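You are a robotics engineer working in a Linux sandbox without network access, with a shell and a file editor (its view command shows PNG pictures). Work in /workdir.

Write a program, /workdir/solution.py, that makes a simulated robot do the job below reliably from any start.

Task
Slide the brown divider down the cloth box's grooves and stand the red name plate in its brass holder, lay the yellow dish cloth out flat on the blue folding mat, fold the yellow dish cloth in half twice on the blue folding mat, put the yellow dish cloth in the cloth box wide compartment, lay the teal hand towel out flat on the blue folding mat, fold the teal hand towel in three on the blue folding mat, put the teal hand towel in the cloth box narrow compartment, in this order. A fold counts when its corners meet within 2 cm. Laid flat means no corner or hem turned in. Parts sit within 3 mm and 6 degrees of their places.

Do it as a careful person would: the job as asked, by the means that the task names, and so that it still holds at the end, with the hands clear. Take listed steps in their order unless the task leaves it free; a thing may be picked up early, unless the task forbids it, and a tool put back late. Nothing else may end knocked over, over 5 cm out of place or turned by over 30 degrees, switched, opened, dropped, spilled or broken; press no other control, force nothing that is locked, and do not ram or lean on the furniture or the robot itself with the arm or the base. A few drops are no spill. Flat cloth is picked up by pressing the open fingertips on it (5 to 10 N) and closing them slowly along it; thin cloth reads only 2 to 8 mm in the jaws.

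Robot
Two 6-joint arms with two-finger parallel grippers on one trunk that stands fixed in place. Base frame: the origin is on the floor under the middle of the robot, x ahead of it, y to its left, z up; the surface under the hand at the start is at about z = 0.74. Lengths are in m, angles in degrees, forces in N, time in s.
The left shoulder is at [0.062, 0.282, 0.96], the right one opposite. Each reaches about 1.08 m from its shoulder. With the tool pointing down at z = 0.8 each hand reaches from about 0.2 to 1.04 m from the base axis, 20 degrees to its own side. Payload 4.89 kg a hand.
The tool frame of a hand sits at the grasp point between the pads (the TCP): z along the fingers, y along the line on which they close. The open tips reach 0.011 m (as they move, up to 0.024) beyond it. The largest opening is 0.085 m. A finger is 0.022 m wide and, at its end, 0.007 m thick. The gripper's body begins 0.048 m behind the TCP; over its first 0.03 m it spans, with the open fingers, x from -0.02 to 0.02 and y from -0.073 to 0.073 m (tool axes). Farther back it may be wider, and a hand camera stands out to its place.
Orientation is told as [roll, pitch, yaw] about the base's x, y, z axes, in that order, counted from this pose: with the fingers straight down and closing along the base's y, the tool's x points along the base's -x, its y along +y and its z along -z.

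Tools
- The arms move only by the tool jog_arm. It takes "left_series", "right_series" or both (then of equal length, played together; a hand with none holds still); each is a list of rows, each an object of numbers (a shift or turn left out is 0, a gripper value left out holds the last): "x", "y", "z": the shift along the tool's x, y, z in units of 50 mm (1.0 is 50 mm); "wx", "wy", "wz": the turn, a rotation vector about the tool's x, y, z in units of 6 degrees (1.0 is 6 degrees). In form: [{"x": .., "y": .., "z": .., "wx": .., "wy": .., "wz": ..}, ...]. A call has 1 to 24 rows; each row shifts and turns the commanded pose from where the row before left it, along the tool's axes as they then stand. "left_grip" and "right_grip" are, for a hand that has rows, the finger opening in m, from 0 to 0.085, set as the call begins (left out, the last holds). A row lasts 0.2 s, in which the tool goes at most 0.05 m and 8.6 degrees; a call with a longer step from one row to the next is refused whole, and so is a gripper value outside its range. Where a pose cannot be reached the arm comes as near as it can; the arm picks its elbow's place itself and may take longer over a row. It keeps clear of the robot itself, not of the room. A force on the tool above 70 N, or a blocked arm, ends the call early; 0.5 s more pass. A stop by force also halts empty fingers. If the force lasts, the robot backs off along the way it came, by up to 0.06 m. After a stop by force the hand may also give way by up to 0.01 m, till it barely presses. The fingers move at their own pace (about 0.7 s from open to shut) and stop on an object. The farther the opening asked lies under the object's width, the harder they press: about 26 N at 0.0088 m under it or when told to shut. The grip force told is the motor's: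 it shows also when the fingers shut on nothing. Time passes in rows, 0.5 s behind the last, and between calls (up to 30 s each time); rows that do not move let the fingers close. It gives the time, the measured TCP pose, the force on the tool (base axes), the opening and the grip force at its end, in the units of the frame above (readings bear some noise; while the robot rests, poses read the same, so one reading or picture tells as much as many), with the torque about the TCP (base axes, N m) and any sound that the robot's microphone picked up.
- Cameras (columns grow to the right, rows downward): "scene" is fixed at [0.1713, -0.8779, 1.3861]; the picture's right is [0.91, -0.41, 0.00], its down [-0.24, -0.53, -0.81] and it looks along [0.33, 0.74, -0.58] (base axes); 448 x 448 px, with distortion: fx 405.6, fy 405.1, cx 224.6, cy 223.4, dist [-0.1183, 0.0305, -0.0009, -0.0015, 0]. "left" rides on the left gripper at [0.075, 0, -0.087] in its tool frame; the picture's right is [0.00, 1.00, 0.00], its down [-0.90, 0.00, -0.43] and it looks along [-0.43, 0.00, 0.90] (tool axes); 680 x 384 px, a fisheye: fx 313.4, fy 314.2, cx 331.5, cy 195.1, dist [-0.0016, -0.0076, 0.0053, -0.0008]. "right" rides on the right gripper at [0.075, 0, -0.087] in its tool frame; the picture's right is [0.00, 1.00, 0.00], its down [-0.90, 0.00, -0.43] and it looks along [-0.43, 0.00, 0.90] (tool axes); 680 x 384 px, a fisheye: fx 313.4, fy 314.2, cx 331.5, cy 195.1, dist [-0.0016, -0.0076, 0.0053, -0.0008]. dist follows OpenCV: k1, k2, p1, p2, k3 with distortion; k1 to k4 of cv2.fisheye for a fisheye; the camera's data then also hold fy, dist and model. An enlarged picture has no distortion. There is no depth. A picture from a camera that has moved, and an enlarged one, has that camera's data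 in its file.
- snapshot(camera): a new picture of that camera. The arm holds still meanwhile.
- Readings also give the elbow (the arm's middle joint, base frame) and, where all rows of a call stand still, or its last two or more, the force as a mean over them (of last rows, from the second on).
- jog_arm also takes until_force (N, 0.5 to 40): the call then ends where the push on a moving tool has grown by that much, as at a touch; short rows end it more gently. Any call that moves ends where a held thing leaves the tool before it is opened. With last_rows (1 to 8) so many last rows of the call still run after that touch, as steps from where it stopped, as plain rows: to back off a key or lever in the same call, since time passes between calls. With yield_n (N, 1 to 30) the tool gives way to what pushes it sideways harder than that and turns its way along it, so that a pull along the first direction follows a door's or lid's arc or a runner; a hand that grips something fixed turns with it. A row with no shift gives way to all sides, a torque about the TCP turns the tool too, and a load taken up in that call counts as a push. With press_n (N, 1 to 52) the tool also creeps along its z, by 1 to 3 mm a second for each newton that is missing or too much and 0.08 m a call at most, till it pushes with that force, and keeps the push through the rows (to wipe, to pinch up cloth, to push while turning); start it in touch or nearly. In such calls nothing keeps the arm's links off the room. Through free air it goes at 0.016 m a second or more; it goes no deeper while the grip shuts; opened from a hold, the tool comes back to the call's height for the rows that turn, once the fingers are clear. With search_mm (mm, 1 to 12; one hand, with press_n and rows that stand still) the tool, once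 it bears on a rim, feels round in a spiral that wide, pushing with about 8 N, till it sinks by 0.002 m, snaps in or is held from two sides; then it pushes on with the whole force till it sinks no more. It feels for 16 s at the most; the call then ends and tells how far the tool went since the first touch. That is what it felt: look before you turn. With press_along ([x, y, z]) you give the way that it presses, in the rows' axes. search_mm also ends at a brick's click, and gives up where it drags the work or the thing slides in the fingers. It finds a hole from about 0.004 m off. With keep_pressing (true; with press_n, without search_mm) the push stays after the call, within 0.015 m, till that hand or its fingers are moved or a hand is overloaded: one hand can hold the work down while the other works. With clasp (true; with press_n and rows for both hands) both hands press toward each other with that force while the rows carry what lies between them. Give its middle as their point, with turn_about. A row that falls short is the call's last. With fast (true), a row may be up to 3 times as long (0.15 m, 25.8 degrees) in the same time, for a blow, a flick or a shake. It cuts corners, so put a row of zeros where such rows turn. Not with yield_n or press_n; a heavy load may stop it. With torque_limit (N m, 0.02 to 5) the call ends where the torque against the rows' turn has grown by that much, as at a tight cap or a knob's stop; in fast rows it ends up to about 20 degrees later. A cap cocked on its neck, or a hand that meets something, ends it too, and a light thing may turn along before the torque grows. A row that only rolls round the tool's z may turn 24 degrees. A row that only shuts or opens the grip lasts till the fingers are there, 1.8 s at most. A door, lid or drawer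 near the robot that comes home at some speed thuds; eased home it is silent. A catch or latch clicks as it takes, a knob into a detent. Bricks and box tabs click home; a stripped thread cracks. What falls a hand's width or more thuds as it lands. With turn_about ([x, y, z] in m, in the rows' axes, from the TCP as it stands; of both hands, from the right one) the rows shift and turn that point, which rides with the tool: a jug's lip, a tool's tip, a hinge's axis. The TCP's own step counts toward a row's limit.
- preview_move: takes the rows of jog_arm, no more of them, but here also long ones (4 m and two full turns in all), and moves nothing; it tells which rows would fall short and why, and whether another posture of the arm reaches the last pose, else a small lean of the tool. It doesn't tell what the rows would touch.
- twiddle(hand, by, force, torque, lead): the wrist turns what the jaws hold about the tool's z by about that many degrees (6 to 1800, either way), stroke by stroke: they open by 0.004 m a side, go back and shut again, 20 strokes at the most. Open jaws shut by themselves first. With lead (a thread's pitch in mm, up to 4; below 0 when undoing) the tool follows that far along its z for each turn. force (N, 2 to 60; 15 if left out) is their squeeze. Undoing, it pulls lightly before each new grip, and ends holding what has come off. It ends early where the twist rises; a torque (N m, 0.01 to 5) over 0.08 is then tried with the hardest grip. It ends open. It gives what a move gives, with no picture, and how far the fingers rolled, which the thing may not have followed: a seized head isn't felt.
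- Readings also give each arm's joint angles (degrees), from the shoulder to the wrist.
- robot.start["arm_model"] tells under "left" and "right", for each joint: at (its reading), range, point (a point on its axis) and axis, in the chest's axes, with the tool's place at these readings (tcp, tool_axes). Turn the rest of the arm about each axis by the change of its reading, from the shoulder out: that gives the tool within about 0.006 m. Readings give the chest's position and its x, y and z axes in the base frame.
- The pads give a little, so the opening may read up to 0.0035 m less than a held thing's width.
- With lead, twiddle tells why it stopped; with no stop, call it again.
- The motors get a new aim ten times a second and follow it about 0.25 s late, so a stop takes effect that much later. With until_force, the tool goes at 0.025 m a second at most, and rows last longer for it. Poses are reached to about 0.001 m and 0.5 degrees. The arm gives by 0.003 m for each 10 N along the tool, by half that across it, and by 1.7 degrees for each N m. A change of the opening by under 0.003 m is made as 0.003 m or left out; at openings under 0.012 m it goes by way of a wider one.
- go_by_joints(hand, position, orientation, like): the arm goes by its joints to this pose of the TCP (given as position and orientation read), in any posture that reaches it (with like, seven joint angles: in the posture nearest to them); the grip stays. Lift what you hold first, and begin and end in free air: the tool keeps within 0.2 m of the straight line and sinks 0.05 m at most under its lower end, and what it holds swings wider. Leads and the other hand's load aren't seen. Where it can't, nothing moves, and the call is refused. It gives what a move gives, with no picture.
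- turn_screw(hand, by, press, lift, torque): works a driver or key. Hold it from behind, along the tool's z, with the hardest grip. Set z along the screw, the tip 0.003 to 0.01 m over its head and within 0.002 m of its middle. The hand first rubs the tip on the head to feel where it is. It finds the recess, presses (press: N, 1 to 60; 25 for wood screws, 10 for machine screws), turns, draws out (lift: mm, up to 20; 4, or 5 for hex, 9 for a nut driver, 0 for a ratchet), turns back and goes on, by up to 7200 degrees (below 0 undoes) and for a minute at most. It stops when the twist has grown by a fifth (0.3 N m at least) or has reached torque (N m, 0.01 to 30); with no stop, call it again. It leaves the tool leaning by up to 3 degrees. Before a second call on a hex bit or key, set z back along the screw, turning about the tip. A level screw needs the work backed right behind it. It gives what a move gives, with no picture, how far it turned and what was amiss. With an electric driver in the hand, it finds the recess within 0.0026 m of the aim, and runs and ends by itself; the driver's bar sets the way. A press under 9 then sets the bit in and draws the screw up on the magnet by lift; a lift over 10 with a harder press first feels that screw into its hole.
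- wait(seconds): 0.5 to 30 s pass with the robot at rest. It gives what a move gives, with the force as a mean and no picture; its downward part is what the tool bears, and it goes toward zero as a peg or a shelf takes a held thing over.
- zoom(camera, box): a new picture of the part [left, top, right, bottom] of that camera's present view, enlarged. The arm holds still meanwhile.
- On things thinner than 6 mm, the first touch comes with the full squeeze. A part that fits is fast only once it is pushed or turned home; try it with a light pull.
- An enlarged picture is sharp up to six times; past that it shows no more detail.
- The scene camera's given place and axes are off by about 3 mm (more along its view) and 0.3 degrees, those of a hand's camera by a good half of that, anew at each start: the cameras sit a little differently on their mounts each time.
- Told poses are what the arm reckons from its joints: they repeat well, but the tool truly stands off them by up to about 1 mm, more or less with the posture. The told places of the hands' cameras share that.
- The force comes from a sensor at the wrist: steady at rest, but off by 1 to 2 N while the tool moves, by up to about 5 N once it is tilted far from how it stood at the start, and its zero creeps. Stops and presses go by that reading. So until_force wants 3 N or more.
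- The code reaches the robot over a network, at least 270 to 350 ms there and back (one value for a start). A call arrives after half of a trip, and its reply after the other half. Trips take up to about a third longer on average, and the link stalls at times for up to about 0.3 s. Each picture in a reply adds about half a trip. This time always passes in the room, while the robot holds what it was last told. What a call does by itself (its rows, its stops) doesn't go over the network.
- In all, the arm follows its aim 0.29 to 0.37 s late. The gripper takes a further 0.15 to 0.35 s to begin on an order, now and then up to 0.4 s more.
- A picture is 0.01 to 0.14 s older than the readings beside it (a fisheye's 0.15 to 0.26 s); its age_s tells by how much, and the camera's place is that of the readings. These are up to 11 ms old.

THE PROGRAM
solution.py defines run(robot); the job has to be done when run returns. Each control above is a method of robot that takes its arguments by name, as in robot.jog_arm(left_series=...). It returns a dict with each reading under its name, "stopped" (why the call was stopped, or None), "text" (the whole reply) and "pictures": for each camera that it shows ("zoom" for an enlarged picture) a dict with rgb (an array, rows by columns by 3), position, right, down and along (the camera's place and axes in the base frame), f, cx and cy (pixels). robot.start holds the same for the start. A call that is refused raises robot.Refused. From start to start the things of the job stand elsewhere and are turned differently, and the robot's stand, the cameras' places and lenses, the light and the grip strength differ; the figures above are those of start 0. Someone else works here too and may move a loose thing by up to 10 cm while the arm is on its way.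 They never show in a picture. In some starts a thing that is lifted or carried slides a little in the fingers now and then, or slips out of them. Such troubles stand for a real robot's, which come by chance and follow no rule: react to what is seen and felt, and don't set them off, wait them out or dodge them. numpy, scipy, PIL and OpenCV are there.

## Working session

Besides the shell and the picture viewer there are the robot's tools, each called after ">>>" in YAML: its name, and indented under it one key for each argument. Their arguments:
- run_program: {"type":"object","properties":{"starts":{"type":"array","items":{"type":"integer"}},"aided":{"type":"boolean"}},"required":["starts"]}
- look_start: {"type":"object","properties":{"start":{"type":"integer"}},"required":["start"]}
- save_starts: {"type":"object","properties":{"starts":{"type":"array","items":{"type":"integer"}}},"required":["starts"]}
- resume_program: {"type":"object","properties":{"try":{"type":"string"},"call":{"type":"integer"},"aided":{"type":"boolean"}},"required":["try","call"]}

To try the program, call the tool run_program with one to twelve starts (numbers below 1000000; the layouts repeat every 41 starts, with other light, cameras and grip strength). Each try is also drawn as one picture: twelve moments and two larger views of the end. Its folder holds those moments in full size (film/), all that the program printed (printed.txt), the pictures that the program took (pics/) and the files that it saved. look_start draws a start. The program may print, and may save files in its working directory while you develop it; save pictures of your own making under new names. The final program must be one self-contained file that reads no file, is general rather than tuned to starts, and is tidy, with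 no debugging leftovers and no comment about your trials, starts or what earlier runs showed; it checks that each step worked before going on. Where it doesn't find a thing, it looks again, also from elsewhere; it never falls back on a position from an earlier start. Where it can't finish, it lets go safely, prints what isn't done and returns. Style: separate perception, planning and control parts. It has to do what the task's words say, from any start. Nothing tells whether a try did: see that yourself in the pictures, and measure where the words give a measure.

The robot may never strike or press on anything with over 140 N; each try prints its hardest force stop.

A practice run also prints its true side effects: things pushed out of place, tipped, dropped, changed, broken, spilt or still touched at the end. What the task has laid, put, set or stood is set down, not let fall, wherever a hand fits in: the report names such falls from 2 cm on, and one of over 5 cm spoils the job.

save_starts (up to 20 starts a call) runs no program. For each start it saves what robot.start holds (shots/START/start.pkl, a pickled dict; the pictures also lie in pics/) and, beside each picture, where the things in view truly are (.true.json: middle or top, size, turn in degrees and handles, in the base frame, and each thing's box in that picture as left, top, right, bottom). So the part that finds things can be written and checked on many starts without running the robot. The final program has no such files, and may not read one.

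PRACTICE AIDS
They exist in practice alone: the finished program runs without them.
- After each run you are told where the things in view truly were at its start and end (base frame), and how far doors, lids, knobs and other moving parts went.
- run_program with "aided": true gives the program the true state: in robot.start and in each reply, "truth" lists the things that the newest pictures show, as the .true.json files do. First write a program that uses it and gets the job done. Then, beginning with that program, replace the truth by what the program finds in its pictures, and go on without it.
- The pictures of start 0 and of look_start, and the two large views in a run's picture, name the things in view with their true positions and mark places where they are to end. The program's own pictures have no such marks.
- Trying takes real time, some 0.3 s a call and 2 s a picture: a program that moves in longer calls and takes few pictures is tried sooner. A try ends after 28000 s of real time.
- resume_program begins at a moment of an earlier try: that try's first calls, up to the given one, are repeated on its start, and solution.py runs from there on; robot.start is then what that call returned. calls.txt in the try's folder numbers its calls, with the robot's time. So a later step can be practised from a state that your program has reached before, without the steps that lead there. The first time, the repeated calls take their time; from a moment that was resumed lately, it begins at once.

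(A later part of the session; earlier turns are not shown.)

```bash
cd /workdir && cat src/26_plan_cloth.py
```

```text
# =============================================================================
# Planning: cloth
# =============================================================================

LAYER = 0.0013                        # thickness of one layer of cloth
PINCH_OPENING, GATHERED, RELEASE_OPENING = 0.048, 0.013, 0.022
CORNER_BITE, EDGE_BITE = 0.035, 0.042
SIDE_INSET = 0.028
LEAST_PINCH_GAP = 0.10


@dataclass
class Pinch:
    """The fingertips gather a ridge of cloth at `point` as they shut along `across`.

    From an edge, the inner finger stays where it is and the outer one sweeps all layers up against it.
    """
    point: np.ndarray
    across: np.ndarray
    opening: float = PINCH_OPENING
    layers: int = 1
    from_edge: bool = False

    @classmethod
    def at_edge(cls, edge, inward, bite=CORNER_BITE, layers=1):
        return cls(edge + (bite - 0.005) * inward, inward, bite + 0.008, layers, from_edge=True)

    @property
    def yaw(self):
        return bearing(self.across) + 90.0

    @property
    def poses(self):
        """The hand with open fingers and with shut ones."""
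        shut = replace(self.held(self.point, self.layers * LAYER), opening=GATHERED)
        if not self.from_edge:
            return [replace(shut, opening=self.opening), shut]
        lean = -np.degrees(0.0007 * self.layers / self.opening) * self.across      # so that the outer fingertip reaches the mat
        opened = replace(shut.shifted((0.005 - self.opening / 2) * self.across), opening=self.opening, lean=lean)
        return [opened, replace(shut, lean=lean - 2.2 * self.across)]

    def held(self, xy, height, turn=0.0, lean=(0.0, 0.0)):
        return Pose(at_height(xy, MAT_Z + height), self.yaw + turn, np.array(lean))


def vertex_pinch(vertex, toward):
    """A pinch at a vertex, across the leg that points most nearly toward a place."""
    if not 68.0 < vertex.angle < 125.0:
        return Pinch.at_edge(vertex.point, vertex.inward)
    way = int(np.argmax([leg @ (toward - vertex.point) for leg in vertex.legs]))
    inset = FINGER_HALF_WIDTH + 0.005 + 0.01 * ramp(vertex.angle, 88.0, 68.0)
    return Pinch.at_edge(vertex.point + inset * vertex.legs[way], left_of(vertex.legs[way]) * (1, -1)[way])


def opening_pairs(cloth, shape):
    """Pairs of pinches by which the lifted cloth should fall more open, as (merit, pinches)."""
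    options = []
    count = len(shape.outline)
    for vertex, way in product(shape.vertices, (1, -1)):
        steps = shape.edge_end(vertex, way)
        end = (vertex.index + way * steps) % count
        rim = shape.rim.take(vertex.index + way * np.arange(min(steps, 80)), mode="wrap")
        hem = vertex.cornerness * (0.4 + 0.6 * ramp(np.median(rim), 0.014, 0.006))
        length = distance(vertex.point, shape.outline[end])
        if length > cloth.side + 0.015:
            continue
        mates = [v for v in shape.vertices if abs(wrap(v.index - end, period=count)) < 8]
        if mates:
            merit = hem * (1.0 + 2.0 * ramp(length, 0.1, cloth.side) + mates[0].cornerness)
            mate = vertex_pinch(mates[0], vertex.point)
        else:
            end = (end - way * 20) % count
            merit = hem * (1.0 + 2.0 * ramp(length - 0.02, 0.1, cloth.side))
            mate = Pinch.at_edge(shape.outline[end], shape.inward[end])
        options.append((merit, [vertex_pinch(vertex, shape.outline[end]), mate]))
    for first, second in combinations(shape.vertices, 2):
        length = distance(first.point, second.point)
        merit = sum(0.4 * v.cornerness + 0.15 * ramp(v.blunt, 0.005, 0.002) for v in (first, second))
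        merit += 0.4 * ramp(length, 0.1, 0.3)
        if length < cloth.side + 0.015:
            merit += 1.2 * first.cornerness * second.cornerness
        options.append((merit, [vertex_pinch(first, second.point), vertex_pinch(second, first.point)]))
    return options


def hem_pairs(cloth, shape):
    """Pairs of pinches at the ends of each side of a cloth that lies mostly open, as (merit, pinches)."""
    corners = [min(shape.vertices, key=lambda v: distance(v.point, corner) - 0.03 * v.cornerness + 4 * v.blunt)
               for corner in shape.bounds.corners()]
    options = []
    for first, second in zip(corners, corners[1:] + corners[:1]):
        merit = 3.0 * ramp(distance(first.point, second.point), 0.7 * cloth.side, 0.97 * cloth.side)
        merit += first.cornerness + second.cornerness + 0.3 * abs(unit(first.point - second.point)[1])
        options.append((merit, [vertex_pinch(first, second.point), vertex_pinch(second, first.point)]))
    return options


def triangle_pairs(cloth, shape):
    """For a cloth folded along a diagonal: an end of the fold, and the upper of the two corners opposite it."""
    first, second = max(combinations(shape.vertices, 2), key=lambda pair: distance(pair[0].point, pair[1].point))
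    if distance(first.point, second.point) < 1.1 * cloth.side:
        return []
    options = []
    for apex, end in product(shape.vertices, (first, second)):
        if min(distance(apex.point, first.point), distance(apex.point, second.point)) > 0.6 * cloth.side:
            upper = Pinch(apex.point + (PINCH_OPENING / 2 + 0.016) * apex.inward, apex.inward, layers=2)
            options.append((4.5 * apex.cornerness, [upper, vertex_pinch(end, apex.point)]))
    return options


def lifting_options(cloth, shape, one_handed):
    """Sets of one or two pinches to lift a cloth by and lay it down more open, the most promising first."""
    if shape.area > 0.66 * cloth.side ** 2:
        pairs = hem_pairs(cloth, shape)
    else:
        pairs = opening_pairs(cloth, shape) + triangle_pairs(cloth, shape)
    options = [(merit, pinches) for merit, pinches in pairs
               if distance(pinches[0].point, pinches[1].point) >= LEAST_PINCH_GAP and not one_handed]
    options += [(0.5 * vertex.cornerness + 0.1 * ramp(vertex.blunt, 0.005, 0.002), [Pinch.at_edge(vertex.point, vertex.inward)])
                for vertex in shape.vertices]
    return [pinches for _, pinches in sorted(options, key=lambda option: -option[0])]


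def dragging_track(cloth, pinch, site):
    """Let the cloth hang from one pinch, then draw it across the site with its hollow side up."""
    turn = wrap(site.yaw - 90.0 - bearing(pinch.across), period=180.0)
    way = direction(bearing(pinch.across) + turn)
    places = [(-0.19, 1.27 * cloth.side), (-0.19, 1.1 * cloth.side), (0.08, 0.03), (0.11, 0.01)]
    return (pinch.poses + [pinch.held(pinch.point, 0.18)]
            + [pinch.held(site.world([-0.03, 0.0]) + along * way, height, turn) for along, height in places]), way


def hanging_tracks(cloth, pinches, site):
    """Lift the cloth by two pinches till it hangs over the site, the hands side by side."""
    line = pinches[0].point - pinches[1].point
    middle = pinches[1].point + line / 2
    turn = wrap(site.yaw + 90.0 - bearing(line), period=180.0)
    height = cloth.side + 0.02
    tracks = []
    for pinch, sign in zip(pinches, (1, -1)):
        twist = turn + wrap(bearing(line) - pinch.yaw, period=180.0)
        track = pinch.poses
        for share, z in ((0.0, 0.08), (0.25, 0.2), (0.5, height), (0.75, height), (1.0, height)):
            xy = middle + share * (site.world([-0.03, 0.0]) - middle)
            xy = xy + sign * np.linalg.norm(line) / 2 * direction(bearing(line) + share * turn)
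            track.append(pinch.held(xy, z, share * twist))
        tracks.append(track)
    return tracks


def laying_path(cloth, hanging, site, way):
    """From hanging taut between the hands, draw the cloth down onto the site, away from the robot if way is 1."""
    gap = distance(hanging["left"].tip, hanging["right"].tip) - 0.003
    middle = max(0.0, gap / 2 - 0.135)
    end = cloth.side / 2 - CORNER_BITE
    profile = [(end - cloth.side - 0.015, cloth.side), (end - cloth.side - 0.005, cloth.side - 0.05), (end - 0.03, 0.024), (end, 0.01)]
    return [{hand: within_reach(hand, replace(pose, tip=at_height(site.world([way * x, middle + SIDE[hand] * gap / 2]),
                                                                  MAT_Z + z)), spare=0.008)
             for hand, pose in hanging.items()} for x, z in profile]


def scoop_track(pose, hem, way, flap, z=MAT_Z):
    """A fingertip takes the hem of a flap that lies turned back on the cloth, and lifts it over its crease."""
    profile = [(0.0, 0.004), (0.5, 0.004 + 0.45 * flap), (1.1, 0.004 + 0.5 * flap), (1.7, 0.003)]
    return [replace(pose, tip=at_height(hem + share * flap * way, z + height)) for share, height in profile]


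def stroke_track(start, end, z):
    """Shut fingertips go from start to end at one height, their broad side ahead."""
    yaw = bearing(end - start) + 90.0
    return [Pose(at_height(point, z), yaw) for point in (start, end)]


def uncurling_track(hem, outward, layers):
    """One fingertip irons a hem down and stays on it; the other stands still while that one comes near."""
    def hand(reach, opening):
        return Pose(at_height(hem + (reach - opening / 2) * outward, MAT_Z + layers * LAYER + 0.001),
                    bearing(outward) + 90.0, opening=opening)

    return [hand(-0.032, 0.033), hand(-0.006, 0.033), hand(-0.032, 0.007)]


def smoothing_tracks(cloth, shape):
    """Strokes that turn out the corners and the hems of a nearly flat cloth, the worst first."""
    square = Sheet(shape.outline).full_square(cloth.side)
    border = np.concatenate([np.linspace(start, end, 6)[:-1] for start, end in zip(square, np.roll(square, -1, axis=0))])
    strokes = []
    for count, point in enumerate(border):
        index = np.linalg.norm(shape.outline - point, axis=1).argmin()
        crease, corner = shape.outline[index], count % 5 == 0
        flap = distance(point, crease)
        if flap < 0.006 or (crease - point) @ shape.inward[index] < 0.0:
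            continue
        way = unit(point - crease)
        if corner:
            crease = crease + left_of(way) * np.clip(left_of(way) @ (square.mean(axis=0) - crease) / 14, -0.01, 0.01)
        flap = max(flap, 0.016)
        hem = crease - (flap + FINGERTIP) * way
        start = Pose(at_height(hem - 0.008 * way, MAT_Z + 0.004), bearing(way) + 90.0)
        strokes.append((flap + corner, [start] + scoop_track(start, hem, way, flap + 0.005)))
    return [track for _, track in sorted(strokes, key=lambda stroke: -stroke[0])]


def crease_pinches(sheet, side, share, layers, opening=PINCH_OPENING):
    """Pinches at both ends of the line that runs along a side, that share of the way to the opposite one."""
    near, far = np.array(sheet.ends(side)), np.array(sheet.ends(side + 2))[::-1]
    start, end = near + share * (far - near)
    along = unit(end - start)
    return [Pinch(point, left_of(along), opening, layers) for point in (start + SIDE_INSET * along, end - SIDE_INSET * along)]


def landing_profile(length, ridge):
    """Places (ahead of the middle of where it is to lie, height, lean) that lay a hanging fold down."""
    hang = length - ridge
    end = length / 2 - ridge
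    return [(end - hang - 0.05, hang + 0.025, 0.0), (end - hang - 0.035, hang + 0.002, 0.0),
            (end - hang + 0.005, hang - 0.02, 5.0), (end - 0.02, 0.022, 25.0), (end, 0.011, 30.0)]


def halving(sheet, side, layers, goal, opening=PINCH_OPENING):
    """Lift the cloth by its middle line so that the halves hang together, and lay it down, that side trailing."""
    pinches = crease_pinches(sheet, side, 0.5, layers, opening)
    length = (sheet.lengths[side - 1] + sheet.lengths[(side + 1) % 4]) / 4
    middle = (pinches[0].point + pinches[1].point) / 2
    turn = wrap(goal.yaw - bearing(pinches[0].across), period=90.0)
    way = direction(bearing(pinches[0].across) + turn)
    tracks = []
    for pinch, sign in zip(pinches, (1, -1)):
        base = goal.centre + sign * distance(pinch.point, middle) * left_of(way)
        tracks.append(pinch.poses + [pinch.held(pinch.point, length + 0.015)]
                      + [pinch.held(base + x * way, z, turn, lean * way) for x, z, lean in landing_profile(length, opening / 2)])
    return pinches, tracks, way


def arc_track(pinch, goal, rise, last_height, last_lean=0.0):
    """Pinch, then go to the goal in an arc."""
    travel = goal - pinch.point
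    arc = [((1 - direction(angle)[0]) / 2, direction(angle)[1]) for angle in np.linspace(0.0, 180.0, 9)[1:]]
    return pinch.poses + [pinch.held(pinch.point + share * travel, rise * lift + last_height * share,
                                     lean=last_lean * share * unit(travel)) for share, lift in arc]


def pleating(sheet, side, lean=15.0):
    """Lift the line a third in from a side and lay it on the opposite hem, which folds the cloth in three."""
    pinches = crease_pinches(sheet, side, 1 / 3, 1)
    hems = crease_pinches(sheet, side, 1.0, 1)
    tracks = [arc_track(pinch, hem.point - 0.008 * pinch.across - pinch.opening / 2 * pinch.across, 0.04, 0.012, lean) for pinch, hem in zip(pinches, hems)]
    return pinches, tracks, pinches[0].across


def edge_pinch(sheet, side, offset, layers, bite=EDGE_BITE):
    """A pinch of all layers from a side, `offset` from its middle, taking in whatever sticks out there."""
    middle, inward = np.mean(sheet.ends(side), axis=0), sheet.inward(side)
    along = -left_of(inward)
    beside = sheet.outline[np.abs((sheet.outline - middle) @ along - offset) < FINGER_HALF_WIDTH]
    edge = middle + offset * along + np.min((beside - middle) @ inward) * inward
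    return Pinch.at_edge(edge, inward, bite, layers)


def flipping(sheet, side):
    """Turn one end of a doubled cloth over onto the other."""
    offsets = (sheet.lengths[side] / 2 - 0.024) * np.array([-1.0, 1.0])
    pinches = [edge_pinch(sheet, side, offset, 2) for offset in offsets]
    goals = [edge_pinch(sheet, side + 2, -offset, 2, EDGE_BITE + 0.002).point for offset in offsets]
    return pinches, [arc_track(pinch, goal, 0.075, 0.017) for pinch, goal in zip(pinches, goals)], pinches[0].across


def stowing(sheet, side, layers, compartment):
    """Take a folded cloth by one side, turn that side to the box and draw the cloth in over the wall."""
    pinch = edge_pinch(sheet, side, 0.0, layers)
    tail = (sheet.lengths[side - 1] + sheet.lengths[(side + 1) % 4]) / 2 - EDGE_BITE
    turn = wrap(compartment.yaw + 90.0 - bearing(pinch.across))
    pivot = pinch.point + tail / 2 * pinch.across
    wall = compartment.size[1] / 2
    lined_up = compartment.world([0.0, max(compartment.local(pivot)[1], wall + 0.06 + tail / 2)])
    track = pinch.poses
    for share in np.linspace(0.0, 1.0, 5):
        xy = pivot + share * (lined_up - pivot) - tail / 2 * direction(bearing(pinch.across) + share * turn)
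        track.append(pinch.held(xy, 0.03 + 0.02 * share, share * turn))
    end = max(EDGE_BITE / 2 - tail / 2 - 0.03, EDGE_BITE + 0.002 - wall)
    places = ((wall + 0.03, 0.065), (wall - 0.03, 0.06), (end + 0.03, 0.035), (end, 0.026), (end + 0.012, 0.012))
    return [pinch], [track + [pinch.held(compartment.world([0.0, y]), z, turn) for y, z in places]], -compartment.axes[1]


def stowing_crosswise(sheet, side, offsets, compartment):
    """Take a folded strip by a long side, lift it over the wall and lay it down in the compartment."""
    pinches = [edge_pinch(sheet, side, offset, 3, CORNER_BITE) for offset in offsets]
    middle = np.mean([pinch.point for pinch in pinches], axis=0)
    turn = wrap(compartment.yaw - bearing(pinches[0].across), period=180.0)
    way = -direction(bearing(pinches[0].across) + turn)
    end = (sheet.lengths[side - 1] + sheet.lengths[(side + 1) % 4]) / 4 - CORNER_BITE + 0.005
    places = ((end - 0.03, 0.115), (end - 0.03, 0.065), (end + 0.012, 0.024), (end + 0.004, 0.012))
    return pinches, [pinch.poses + [pinch.held(pinch.point + 0.02 * pinch.across, 0.115)]
                     + [pinch.held(compartment.centre + offset * left_of(way) + x * way, z, turn) for x, z in places]
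                     for pinch, offset in zip(pinches, offsets)], way
```

```bash
cd /workdir && cat src/32_cloth_hands.py src/42_job_cloth.py
```

```text
PINCH_FORCE, CREEP_FORCE, SMOOTHING_FORCE = 7.0, 5.0, 3.0


class ClothHands:
    """Pinching, carrying and releasing cloth."""

    def __init__(self, rig):
        self.rig = rig
        self.second_try = True

    def holding(self, hands):
        return all(0.0008 < self.rig.opening(hand) < 0.02 for hand in hands)

    def bear_down(self, hands, force):
        for rows in (5, 3, 3, 3):
            self.rig.hold(hands, rows=rows, press_n=force)
            if all(self.rig.force(hand)[2] > 0.6 * force for hand in hands):
                return

    def gather(self, opened, shut, shares, force):
        """Work the pressing fingers to shares of the way from one pose and opening to the other."""
        rig = self.rig
        for share in shares:
            rig.move({hand: pose.toward(shut[hand], share).at(rig.pose(hand).tip[2]) for hand, pose in opened.items()},
                     grip={hand: pose.opening + share * (shut[hand].opening - pose.opening) for hand, pose in opened.items()},
                     speed=0.02, press_n=force)

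    def pinch(self, opened, shut):
        """Press the open fingers on the cloth and shut them, the hands creeping from one pose to the other."""
        rig = self.rig
        openings = {hand: pose.opening for hand, pose in opened.items()}
        if not rig.travel({hand: pose.shifted(z=0.005) for hand, pose in opened.items()}, grip=openings):
            return False
        creeping = any(distance(opened[hand].tip, shut[hand].tip) > 0.005 for hand in opened)
        force = CREEP_FORCE if creeping else PINCH_FORCE
        self.bear_down(opened, force)
        self.gather(opened, shut, (0.25, 0.5, 0.75, 1.0) if creeping else (1.0,), force)
        rig.hold(opened, grip=0.0)
        empty = [hand for hand in opened if not self.holding([hand])]
        if len(empty) == 1 and len(opened) == 2 and creeping and self.second_try:
            hand = empty[0]
            deeper = unit((shut[hand].tip - opened[hand].tip)[:2])
            pose = replace(shut[hand].shifted(0.006 * deeper, 0.008), lean=shut[hand].lean - (shut[hand].lean @ deeper) * deeper)
            rig.move({hand: pose})
            rig.hold(empty, grip=PINCH_OPENING)
            self.bear_down(empty, PINCH_FORCE)
            rig.hold(empty, grip=GATHERED, press_n=PINCH_FORCE)
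            rig.hold(empty, grip=0.0)
        if self.holding(opened):
            return True
        rig.hold(opened, rows=2, grip=openings, press_n=SMOOTHING_FORCE)
        return False

    def carry(self, path, speed=0.2):
        """Follow the path; tells whether the cloth is still held at its end."""
        stopped = self.rig.move(*path, speed=speed)
        return not stopped and self.holding(path[0])

    def stretch(self, widest):
        """Draw the hands apart till the cloth between them is taut."""
        poses = {hand: self.rig.pose(hand) for hand in HANDS}
        line = (poses["left"].tip - poses["right"].tip)[:2]
        shift = unit(line) * max(widest - np.linalg.norm(line), 0.0) / 2
        self.rig.move({hand: pose.shifted(SIDE[hand] * shift) for hand, pose in poses.items()},
                      speed=0.025, until_force=3.0)
        return self.holding(HANDS)

    def release(self, hands, sweep=None):
        """Open the fingers; then either push the pinched ridge over by `sweep` or leave it as it falls."""
        rig = self.rig
        if sweep is None:
            rig.hold(hands, grip=PINCH_OPENING)
        else:
            rig.hold(hands, grip={hand: rig.opening(hand) + RELEASE_OPENING for hand in hands})
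            rig.shift(hands, sweep, 0.006, speed=0.08)

    def turn_out(self, hands, way, z=MAT_Z):
        """Let go of a hem that was laid down curled back, turn it out and press it flat."""
        rig = self.rig
        rig.hold(hands, grip={hand: rig.opening(hand) + RELEASE_OPENING for hand in hands})
        tracks = [scoop_track(pose, pose.tip[:2] + RELEASE_OPENING / 2 * way, way, 0.02, z) for pose in map(rig.pose, hands)]
        rig.move(*(dict(zip(hands, poses)) for poses in zip(*tracks)), speed=0.04)
        self.bear_down(hands, SMOOTHING_FORCE)

    def iron(self, starts, *path):
        """Push over what stands in the way of the shut fingertips, and press it flat at the path's end."""
        rig = self.rig
        if rig.travel(starts, clear=TABLE_Z + 0.06, grip=0.0):
            rig.move(*path, speed=0.04)
            self.bear_down(starts, SMOOTHING_FORCE)

    def uncurl(self, starts, opened, shut):
        """Bend a hem that curls up the other way: pin it, gather a ridge behind it and spread that again."""
        rig = self.rig
        if rig.travel(starts, clear=TABLE_Z + 0.05, grip={hand: pose.opening for hand, pose in opened.items()}):
            rig.move(opened, speed=0.04)
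            self.bear_down(opened, CREEP_FORCE)
            self.gather(opened, shut, (0.33, 0.67, 1.0, 0.67, 0.33, 0.0), CREEP_FORCE)

    def put_down(self, mat):
        """Lay whatever a hand still holds down on the mat."""
        rig = self.rig
        hands = [hand for hand in HANDS if self.holding([hand])]
        if not hands:
            return
        middle = np.mean([rig.pose(hand).tip[:2] for hand in hands], axis=0)
        shift = mat.world(np.clip(mat.local(middle), -0.06, 0.06)) - middle
        goals = {hand: within_reach(hand, replace(rig.pose(hand).shifted(shift).at(MAT_Z + 0.02), lean=np.zeros(2)))
                 for hand in hands}
        rig.travel(goals)
        rig.hold(hands, grip=0.035)



class ClothJob:
    """Lays one cloth flat, folds it and stows it, looking at it after every move."""

    def __init__(self, bench, cloth):
        self.bench, self.rig, self.mat, self.cloth = bench, bench.rig, bench.mat, cloth
        self.hands = ClothHands(bench.rig)
        self.site = replace(bench.mat, centre=bench.mat.world([0.0, -0.018]))
        self.shape = None

    def look(self, likely=None):
        self.shape = self.bench.find_cloth(self.cloth, self.site.centre if likely is None else likely)

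    def handle(self, pinches, tracks, speed=0.15):
        """Pinch and follow the tracks. Tells the hands that hold the cloth at the end; none if it got away."""
        path = assign_hands(tracks, self.rig.parking, self.rig.obstacles)
        if path is None or not self.hands.pinch(*path[:2]):
            return []
        if not self.hands.carry(path[2:], speed):
            self.hands.put_down(self.mat)
            return []
        return list(path[0])

    def stroke(self, action, tracks):
        """Drag or iron along one or two tracks, at once if the hands have room."""
        path = assign_hands(tracks, self.rig.parking, self.rig.obstacles)
        if path:
            action(*path)
        elif len(tracks) > 1:
            for track in tracks:
                self.stroke(action, [track])

    def spread(self, pinches, tracks):
        """Hang the cloth between both hands and lay it down turned over, so that the pinched hem ends on top."""
        hands = self.hands
        if not self.handle([], tracks, 0.2):
            return False
        line = pinches[0].point - pinches[1].point
        way = np.sign(line[1]) * np.copysign(1.0, -left_of(line) @ sum(pinch.across for pinch in pinches))
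        if hands.stretch(1.41 * self.cloth.side):
            laying = laying_path(self.cloth, {hand: self.rig.pose(hand) for hand in HANDS}, self.site, way)
            if hands.carry(laying[:1]) and hands.carry(laying[1:], 0.17):
                hands.turn_out(HANDS, way * self.site.axes[0])
                return True
        hands.put_down(self.mat)
        return False

    def lift_and_lay(self, tried, one_handed):
        """Lift the cloth by the most promising pinches not yet tried, and lay it down again."""
        for pinches in lifting_options(self.cloth, self.shape, one_handed):
            if any(len(old) == len(pinches) and all(min(distance(p.point, q.point) for q in old) < 0.015 for p in pinches)
                   for old in tried):
                continue
            track, way = dragging_track(self.cloth, pinches[0], self.site)
            tracks = [track] if len(pinches) == 1 else hanging_tracks(self.cloth, pinches, self.site)
            if not assign_hands(tracks, self.rig.parking, self.rig.obstacles):
                continue
            if len(pinches) == 2:
                return [] if self.spread(pinches, tracks) else tried + [pinches]
            holders = self.handle(pinches, tracks, 0.2)
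            if holders:
                self.hands.turn_out(holders, way)
            return [] if holders else tried + [pinches]
        raise StepFailed(f"the {self.cloth.name} offers no edge to take it by")

    def lies_flat(self):
        return (self.shape.area > 0.96 * self.cloth.side ** 2 and not smoothing_tracks(self.cloth, self.shape)
                and self.mat.overhang(self.shape.outline).max() < 0.0)

    def smooth(self):
        tracks = smoothing_tracks(self.cloth, self.shape)
        if self.shape.area > 0.88 * self.cloth.side ** 2 and 0 < len(tracks) <= 9:
            note("smooth%d" % len(tracks))
            REC['last']['pinches'] += [(t[0].tip[:2], direction(t[0].yaw)) for t in tracks]; _dump()
            for track in tracks:
                self.stroke(self.hands.iron, [track])
            self.look()

    def flatten(self):
        tried, areas = [], [0.0, 0.0]
        for _ in range(5):
            if self.lies_flat():
                return
            areas.append(self.shape.area / self.cloth.side ** 2)
            stuck = areas[-1] < 0.55 and max(areas[-2:]) < areas[-3] + 0.03
            if stuck:
                areas = [0.0, 0.0]
            tried = self.lift_and_lay(tried, stuck)
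            self.look()
            self.smooth()
        if not self.lies_flat():
            raise StepFailed(f"the {self.cloth.name} does not lie flat")
```

```bash
cd /workdir && cat src/30_control.py src/40_bench.py src/41_job_parts.py
```

```text
# =============================================================================
# Control
# =============================================================================

ROW_SECONDS, ROW_SHIFT, ROW_TURN, ROWS_PER_CALL = 0.2, 0.05, 6.0, 24


class Rig:
    """The robot's calls, in terms of poses and pictures."""

    def __init__(self, robot):
        self.robot = robot
        self.readings = dict(robot.start)
        self.cast = {hand: np.zeros(2) for hand in HANDS}
        self.mount = {hand: np.zeros(6) for hand in HANDS}
        self.lens = {}
        self.parking = {hand: self.pose(hand) for hand in HANDS}
        self.obstacles = []

    def _call(self, control, **arguments):
        reply = getattr(self.robot, control)(**arguments)
        self.readings.update(reply)
        return reply

    def pose(self, hand):
        turn = Rotation.from_euler("xyz", self.readings[hand + "_orientation"], degrees=True)
        pose = Pose.from_tool(np.array(self.readings[hand + "_position"], float), turn.as_matrix() @ TOOL_DOWN)
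        return replace(pose, yaw=wrap(pose.yaw, around=arm_plane(hand, pose)[0]), opening=self.opening(hand))

    def opening(self, hand):
        return self.readings[hand + "_opening"]

    def force(self, hand):
        return np.array(self.readings[hand + "_ft_force"], float)

    def steady_torque(self, hand):
        self.hold([hand], rows=2)
        return np.array(self.readings[hand + "_ft_torque"], float)

    def snapshot(self, hand):
        self.lens[hand] = self._call("snapshot", camera=hand)["pictures"][hand]
        return Picture(self.lens[hand], self.cast[hand], self.mount[hand])

    def close_up(self, hand, points):
        """An enlarged picture of the part of the view that holds the points."""
        if hand not in self.lens:
            self.snapshot(hand)
        pose = self.pose(hand)
        cos, sin = direction(CAMERA_TILT)
        right, down, along = np.array([[0, 1, 0], [-cos, 0, -sin], [-sin, 0, cos]]) @ pose.axes.T
        camera = Picture({**self.lens[hand], "position": pose.tcp + pose.axes @ CAMERA_MOUNT,
                          "right": right, "down": down, "along": along})
        pixels = camera.project(points)
        size = np.array(camera.rgb.shape[1::-1])
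        low = np.clip(np.floor(pixels.min(axis=0)), 0, size - 40)
        high = np.clip(np.ceil(pixels.max(axis=0)), low + 40, size)
        reply = self._call("zoom", camera=hand, box=[int(v) for v in (*low, *high)])
        return Picture(reply["pictures"]["zoom"], self.cast[hand], self.mount[hand])

    @staticmethod
    def _rows(poses):
        rows = []
        for before, after in zip(poses, poses[1:]):
            shift = before.axes.T @ (after.tcp - before.tcp) / ROW_SHIFT
            turn = Rotation.from_matrix(before.axes.T @ after.axes).as_rotvec(degrees=True) / ROW_TURN
            rows.append(dict(zip(("x", "y", "z", "wx", "wy", "wz"), map(float, (*shift, *turn)))))
        return rows

    @staticmethod
    def _steps(start, waypoints, speed):
        """The waypoints cut into steps of one row each, all hands in time with each other."""
        steps = []
        for goal in waypoints:
            count = 0
            for hand in goal:
                turn = np.hypot(goal[hand].yaw - start[hand].yaw, distance(goal[hand].lean, start[hand].lean))
                way = max(distance(goal[hand].tip, start[hand].tip), distance(goal[hand].tcp, start[hand].tcp))
                count = max(count, int(np.ceil(way / (speed * ROW_SECONDS) - 0.02)), int(np.ceil(turn / 7.5 - 0.02)))
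            steps += [{hand: start[hand].toward(goal[hand], k / count) for hand in goal} for k in range(1, count + 1)]
            start = goal
        return steps or [start]

    def move(self, *waypoints, speed=0.23, grip=None, **options):
        """Go through waypoints, each {hand: Pose}. Tells why the robot stopped early, if it did."""
        hands = list(waypoints[0])
        setbacks = 0
        while waypoints:
            start = {hand: self.pose(hand) for hand in hands}
            steps = self._steps(start, waypoints, speed)
            now = steps[:ROWS_PER_CALL]
            series = {hand: self._rows([start[hand]] + [step[hand] for step in now]) for hand in hands}
            stopped = self._jog(series, grip, options)
            if stopped:
                return stopped
            done = len(now)
            if not options and self.miss(now[-1]) > 0.012:
                setbacks += 1
                if setbacks > 2:
                    return "the arm fell short"
                done = min(range(done), key=lambda k: self.miss(now[k]))
            waypoints = steps[done:]
        return None

    def miss(self, goals):
        return max((distance(self.pose(hand).tip, goal.tip) for hand, goal in goals.items()), default=0.0)

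    def hold(self, hands, rows=1, grip=None, **options):
        """Stand still for some rows, to work the fingers or to press."""
        return self._jog({hand: [{"z": 0.0}] * rows for hand in hands}, grip, options)

    def _jog(self, series, grip, options):
        arguments = {hand + "_series": rows for hand, rows in series.items()}
        if grip is not None:
            grips = grip if isinstance(grip, dict) else dict.fromkeys(series, grip)
            arguments.update({hand + "_grip": float(opening) for hand, opening in grips.items()})
        return self._call("jog_arm", **arguments, **options)["stopped"]

    def shift(self, hands, xy=(0.0, 0.0), z=0.0, **options):
        return self.move({hand: self.pose(hand).shifted(xy, z) for hand in hands}, **options)

    def travel(self, goals, clear=TABLE_Z + 0.11, **options):
        """Go to the goals, parking a hand that has none. Tells whether the hands arrived."""
        starts = {hand: self.pose(hand) for hand in HANDS}
        if hand_gap(goals) < 0.5 * HAND_CLEARANCE:
            return False
        waypoints = route(starts, {**self.parking, **goals}, clear, self.obstacles)
        if "grip" in options and any(pose.tip[2] < TABLE_Z + 0.05 for pose in starts.values()):
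            self.move(waypoints.pop(0))
        self.move(*waypoints, **options)
        return self.miss(goals) < 0.006

    def touch_down(self, hand, goal, force):
        """Go slowly toward the goal till the hand bears on something. Tells how far short of the goal it stays."""
        way = unit(goal.tip - self.pose(hand).tip)
        self.move({hand: goal}, speed=0.02, until_force=force)
        return (goal.tip - self.pose(hand).tip) @ way


# =============================================================================
# The job
# =============================================================================


class Bench:
    """What is known of the work place, and looking for things on it."""

    def __init__(self, rig):
        self.rig = rig
        self.mat = self.box = None
        self.fitted = []

    def search(self, name, likely, spot, height=0.52, back=0.02):
        """Look from one place after another till `spot` finds the thing in a hand's picture."""
        for hand, pose in lookouts(likely, self.rig.obstacles, height, back):
            self.rig.travel({hand: pose})
            found = spot(self.rig.snapshot(hand))
            if found is not None:
                return found
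        raise StepFailed(f"the {name} is not to be seen")

    def survey(self):
        """Find the mat and tune both hand cameras by its colour and its edges."""
        rig = self.rig
        self.mat = self.search("blue folding mat", (0.5, 0.0), spot_mat, height=0.56)
        rig.parking = {hand: parking_pose(hand, self.mat) for hand in HANDS}
        rig.obstacles = room_obstacles(self.mat)
        pictures = {hand: [] for hand in HANDS}
        for poses in calibration_poses(self.mat):
            rig.travel(poses)
            for hand in HANDS:
                pictures[hand].append(rig.snapshot(hand))
        for hand in HANDS:
            rig.cast[hand] = colour_cast(pictures[hand][1], self.mat)
            balanced = [Picture(picture.data, rig.cast[hand]) for picture in pictures[hand]]
            rig.mount[hand], self.mat = mounting_error(balanced, self.mat)

    def find_box(self):
        rig = self.rig

        def measure(picture):
            rough = spot_box(picture, self.mat)
            if rough is None:
                return None
            rig.travel({FITTING_HAND: overhead_viewpoint(FITTING_HAND, at_height(rough.centre, TABLE_Z), 0.5, rig.obstacles)})
            return measure_box(rig.close_up(FITTING_HAND, at_height(rough.corners(0.03), BOX_RIM_Z)), rough)

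        beside_mat = self.mat.world([0.0, -(MAT_SIZE[1] + BOX_SIZE[1]) / 2])
        self.box = self.search("cloth box", beside_mat if self.box is None else self.box.centre, measure)
        rig.obstacles = room_obstacles(self.mat) + box_obstacles(self.box, self.fitted)
        return self.box

    def close_ups(self, hand, points, spread):
        """Enlarged pictures, from three sides, of what lies within the points."""
        pictures = []
        for view in stereo_viewpoints(hand, points[:, :2], points[:, 2].mean(), self.rig.obstacles, spread):
            self.rig.travel({hand: view})
            pictures.append(self.rig.close_up(hand, points))
        return pictures

    def find_part(self, part, likely):
        """Where a part stands or lies."""
        def measure(picture):
            rough = spot_part(part, picture, self.mat)
            if rough is None:
                return None
            region = Rect.around(rough).corners(0.035)
            hand = FITTING_HAND if self.mat.local(rough)[:, 1].mean() < 0.12 else OTHER[FITTING_HAND]
            points = np.vstack([at_height(region, TABLE_Z), at_height(region, TABLE_Z + 0.06)])
            return measure_part(part, self.close_ups(hand, points, 0.45), part.seat(self.box))

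        return set_upright(self.search(part.name, likely, measure, height=0.42, back=0.2))

    def find_cloth(self, cloth, likely):
        """How a cloth lies; measured anew if it reaches beyond the place where it was spotted."""
        def measure(picture):
            outline = spot_cloth(cloth, picture, self.mat)
            for _ in range(0 if outline is None else 3):
                region = Rect((outline.min(axis=0) + outline.max(axis=0)) / 2, np.ptp(outline, axis=0) + 0.04, 0.0)
                z = BOX_FLOOR_Z if self.box.overhang(region.centre) < 0.0 else MAT_Z
                pictures = self.close_ups(nearer_hand(region.centre), at_height(region.corners(), z + 0.005), 0.2)
                shape = measure_cloth(cloth, pictures, region.corners(0.03), z)
                if shape is None or region.overhang(shape.seen).max() < -0.005:
                    return shape
                outline = shape.seen
            return None

        return self.search(cloth.name, likely, measure)
class PartJob:
    """Takes a part from wherever it stands or has fallen and fits it into the box."""

    def __init__(self, bench, part):
        self.bench, self.rig, self.part = bench, bench.rig, part
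        self.likely = bench.mat.world([0.6 * MAT_SIZE[0], -0.1])

    def fit(self):
        bench, rig, part = self.bench, self.rig, self.part
        for _ in range(9):
            seat = part.seat(bench.find_box())
            place = bench.find_part(part, self.likely)
            self.likely = place.centre[:2]
            started = part.offset(place, seat) < 0.006 and part.corners(place)[:, 2].max() < BOX_FLOOR_Z + part.height + 0.02
            if started and press_home(rig, pressing_poses(part, seat)) < 0.002:
                bench.fitted.append(part)
                return
            legs = plan_fitting(part, place, seat, bench.mat, rig.obstacles)
            if legs:
                self.bring_to_seat(legs)
            else:
                self.lay_on_mat(place)
        raise StepFailed(f"the {part.name} does not sit in its place")

    def carry(self, hand, goal):
        """Lift the held part and bring it over the goal. Tells whether it is still held."""
        lifted, over = carrying_frames(self.part, hand.held_frame(), goal, self.rig.obstacles)
        arrived = hand.carry(lifted, speed=0.1) and hand.carry(over)
        self.likely = hand.held_frame().centre[:2]
        return arrived

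    def fetch(self, leg):
        """Pick the part up and carry it over the leg's goal. Tells the hand; or None."""
        hand = PartHand(self.rig, leg.grasp)
        if hand.take(leg.start) and self.carry(hand, leg.goal):
            return hand
        self.give_up(hand)
        return None

    def give_up(self, hand):
        """Let go; what is still held is first lowered till it rests on something."""
        if hand.holding():
            self.rig.touch_down(hand.hand, self.rig.pose(hand.hand).at(TABLE_Z), 4.0)
        hand.let_go()

    def lay_on_mat(self, place):
        """Move a part that cannot go straight to its seat to where it is easy to take."""
        leg = plan_leg(self.part, place, lying_on(self.bench.mat), HANDS, self.rig.obstacles)
        if leg is None:
            raise StepFailed(f"the {self.part.name} lies where no hand can take it")
        hand = self.fetch(leg)
        if hand:
            hand.set_down(leg.goal)
            hand.let_go()

    def change_hands(self, giver, leg):
        """The other hand takes the part and carries it over the leg's goal. Tells that hand; or None."""
        rig, taker = self.rig, PartHand(self.rig, leg.grasp)
        if not taker.take(leg.start, **{giver.hand: rig.pose(giver.hand)}):
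            giver, taker = taker, giver
        giver.let_go()
        rig.travel({taker.hand: rig.pose(taker.hand)})
        if taker.hand == leg.grasp.hand and self.carry(taker, leg.goal):
            return taker
        self.give_up(taker)
        return None

    def bring_to_seat(self, legs):
        bench, part = self.bench, self.part
        hand = self.fetch(legs[0])
        if hand and len(legs) > 1:
            hand = self.change_hands(hand, legs[1])
        if hand is None:
            return
        seat = legs[-1].goal
        for _ in range(2):
            if box_stayed(self.rig.snapshot(hand.hand), bench.box):
                break
            seat = max(part.alike(part.seat(bench.find_box())), key=lambda frame: np.trace(frame.axes.T @ seat.axes))
            self.carry(hand, seat)
        if hand.holding() and hand.insert(seat):
            hand.let_go()
            return
        if hand.holding():
            self.carry(hand, Frame(lying_on(bench.mat).centre, seat.axes))
        self.give_up(hand)
```

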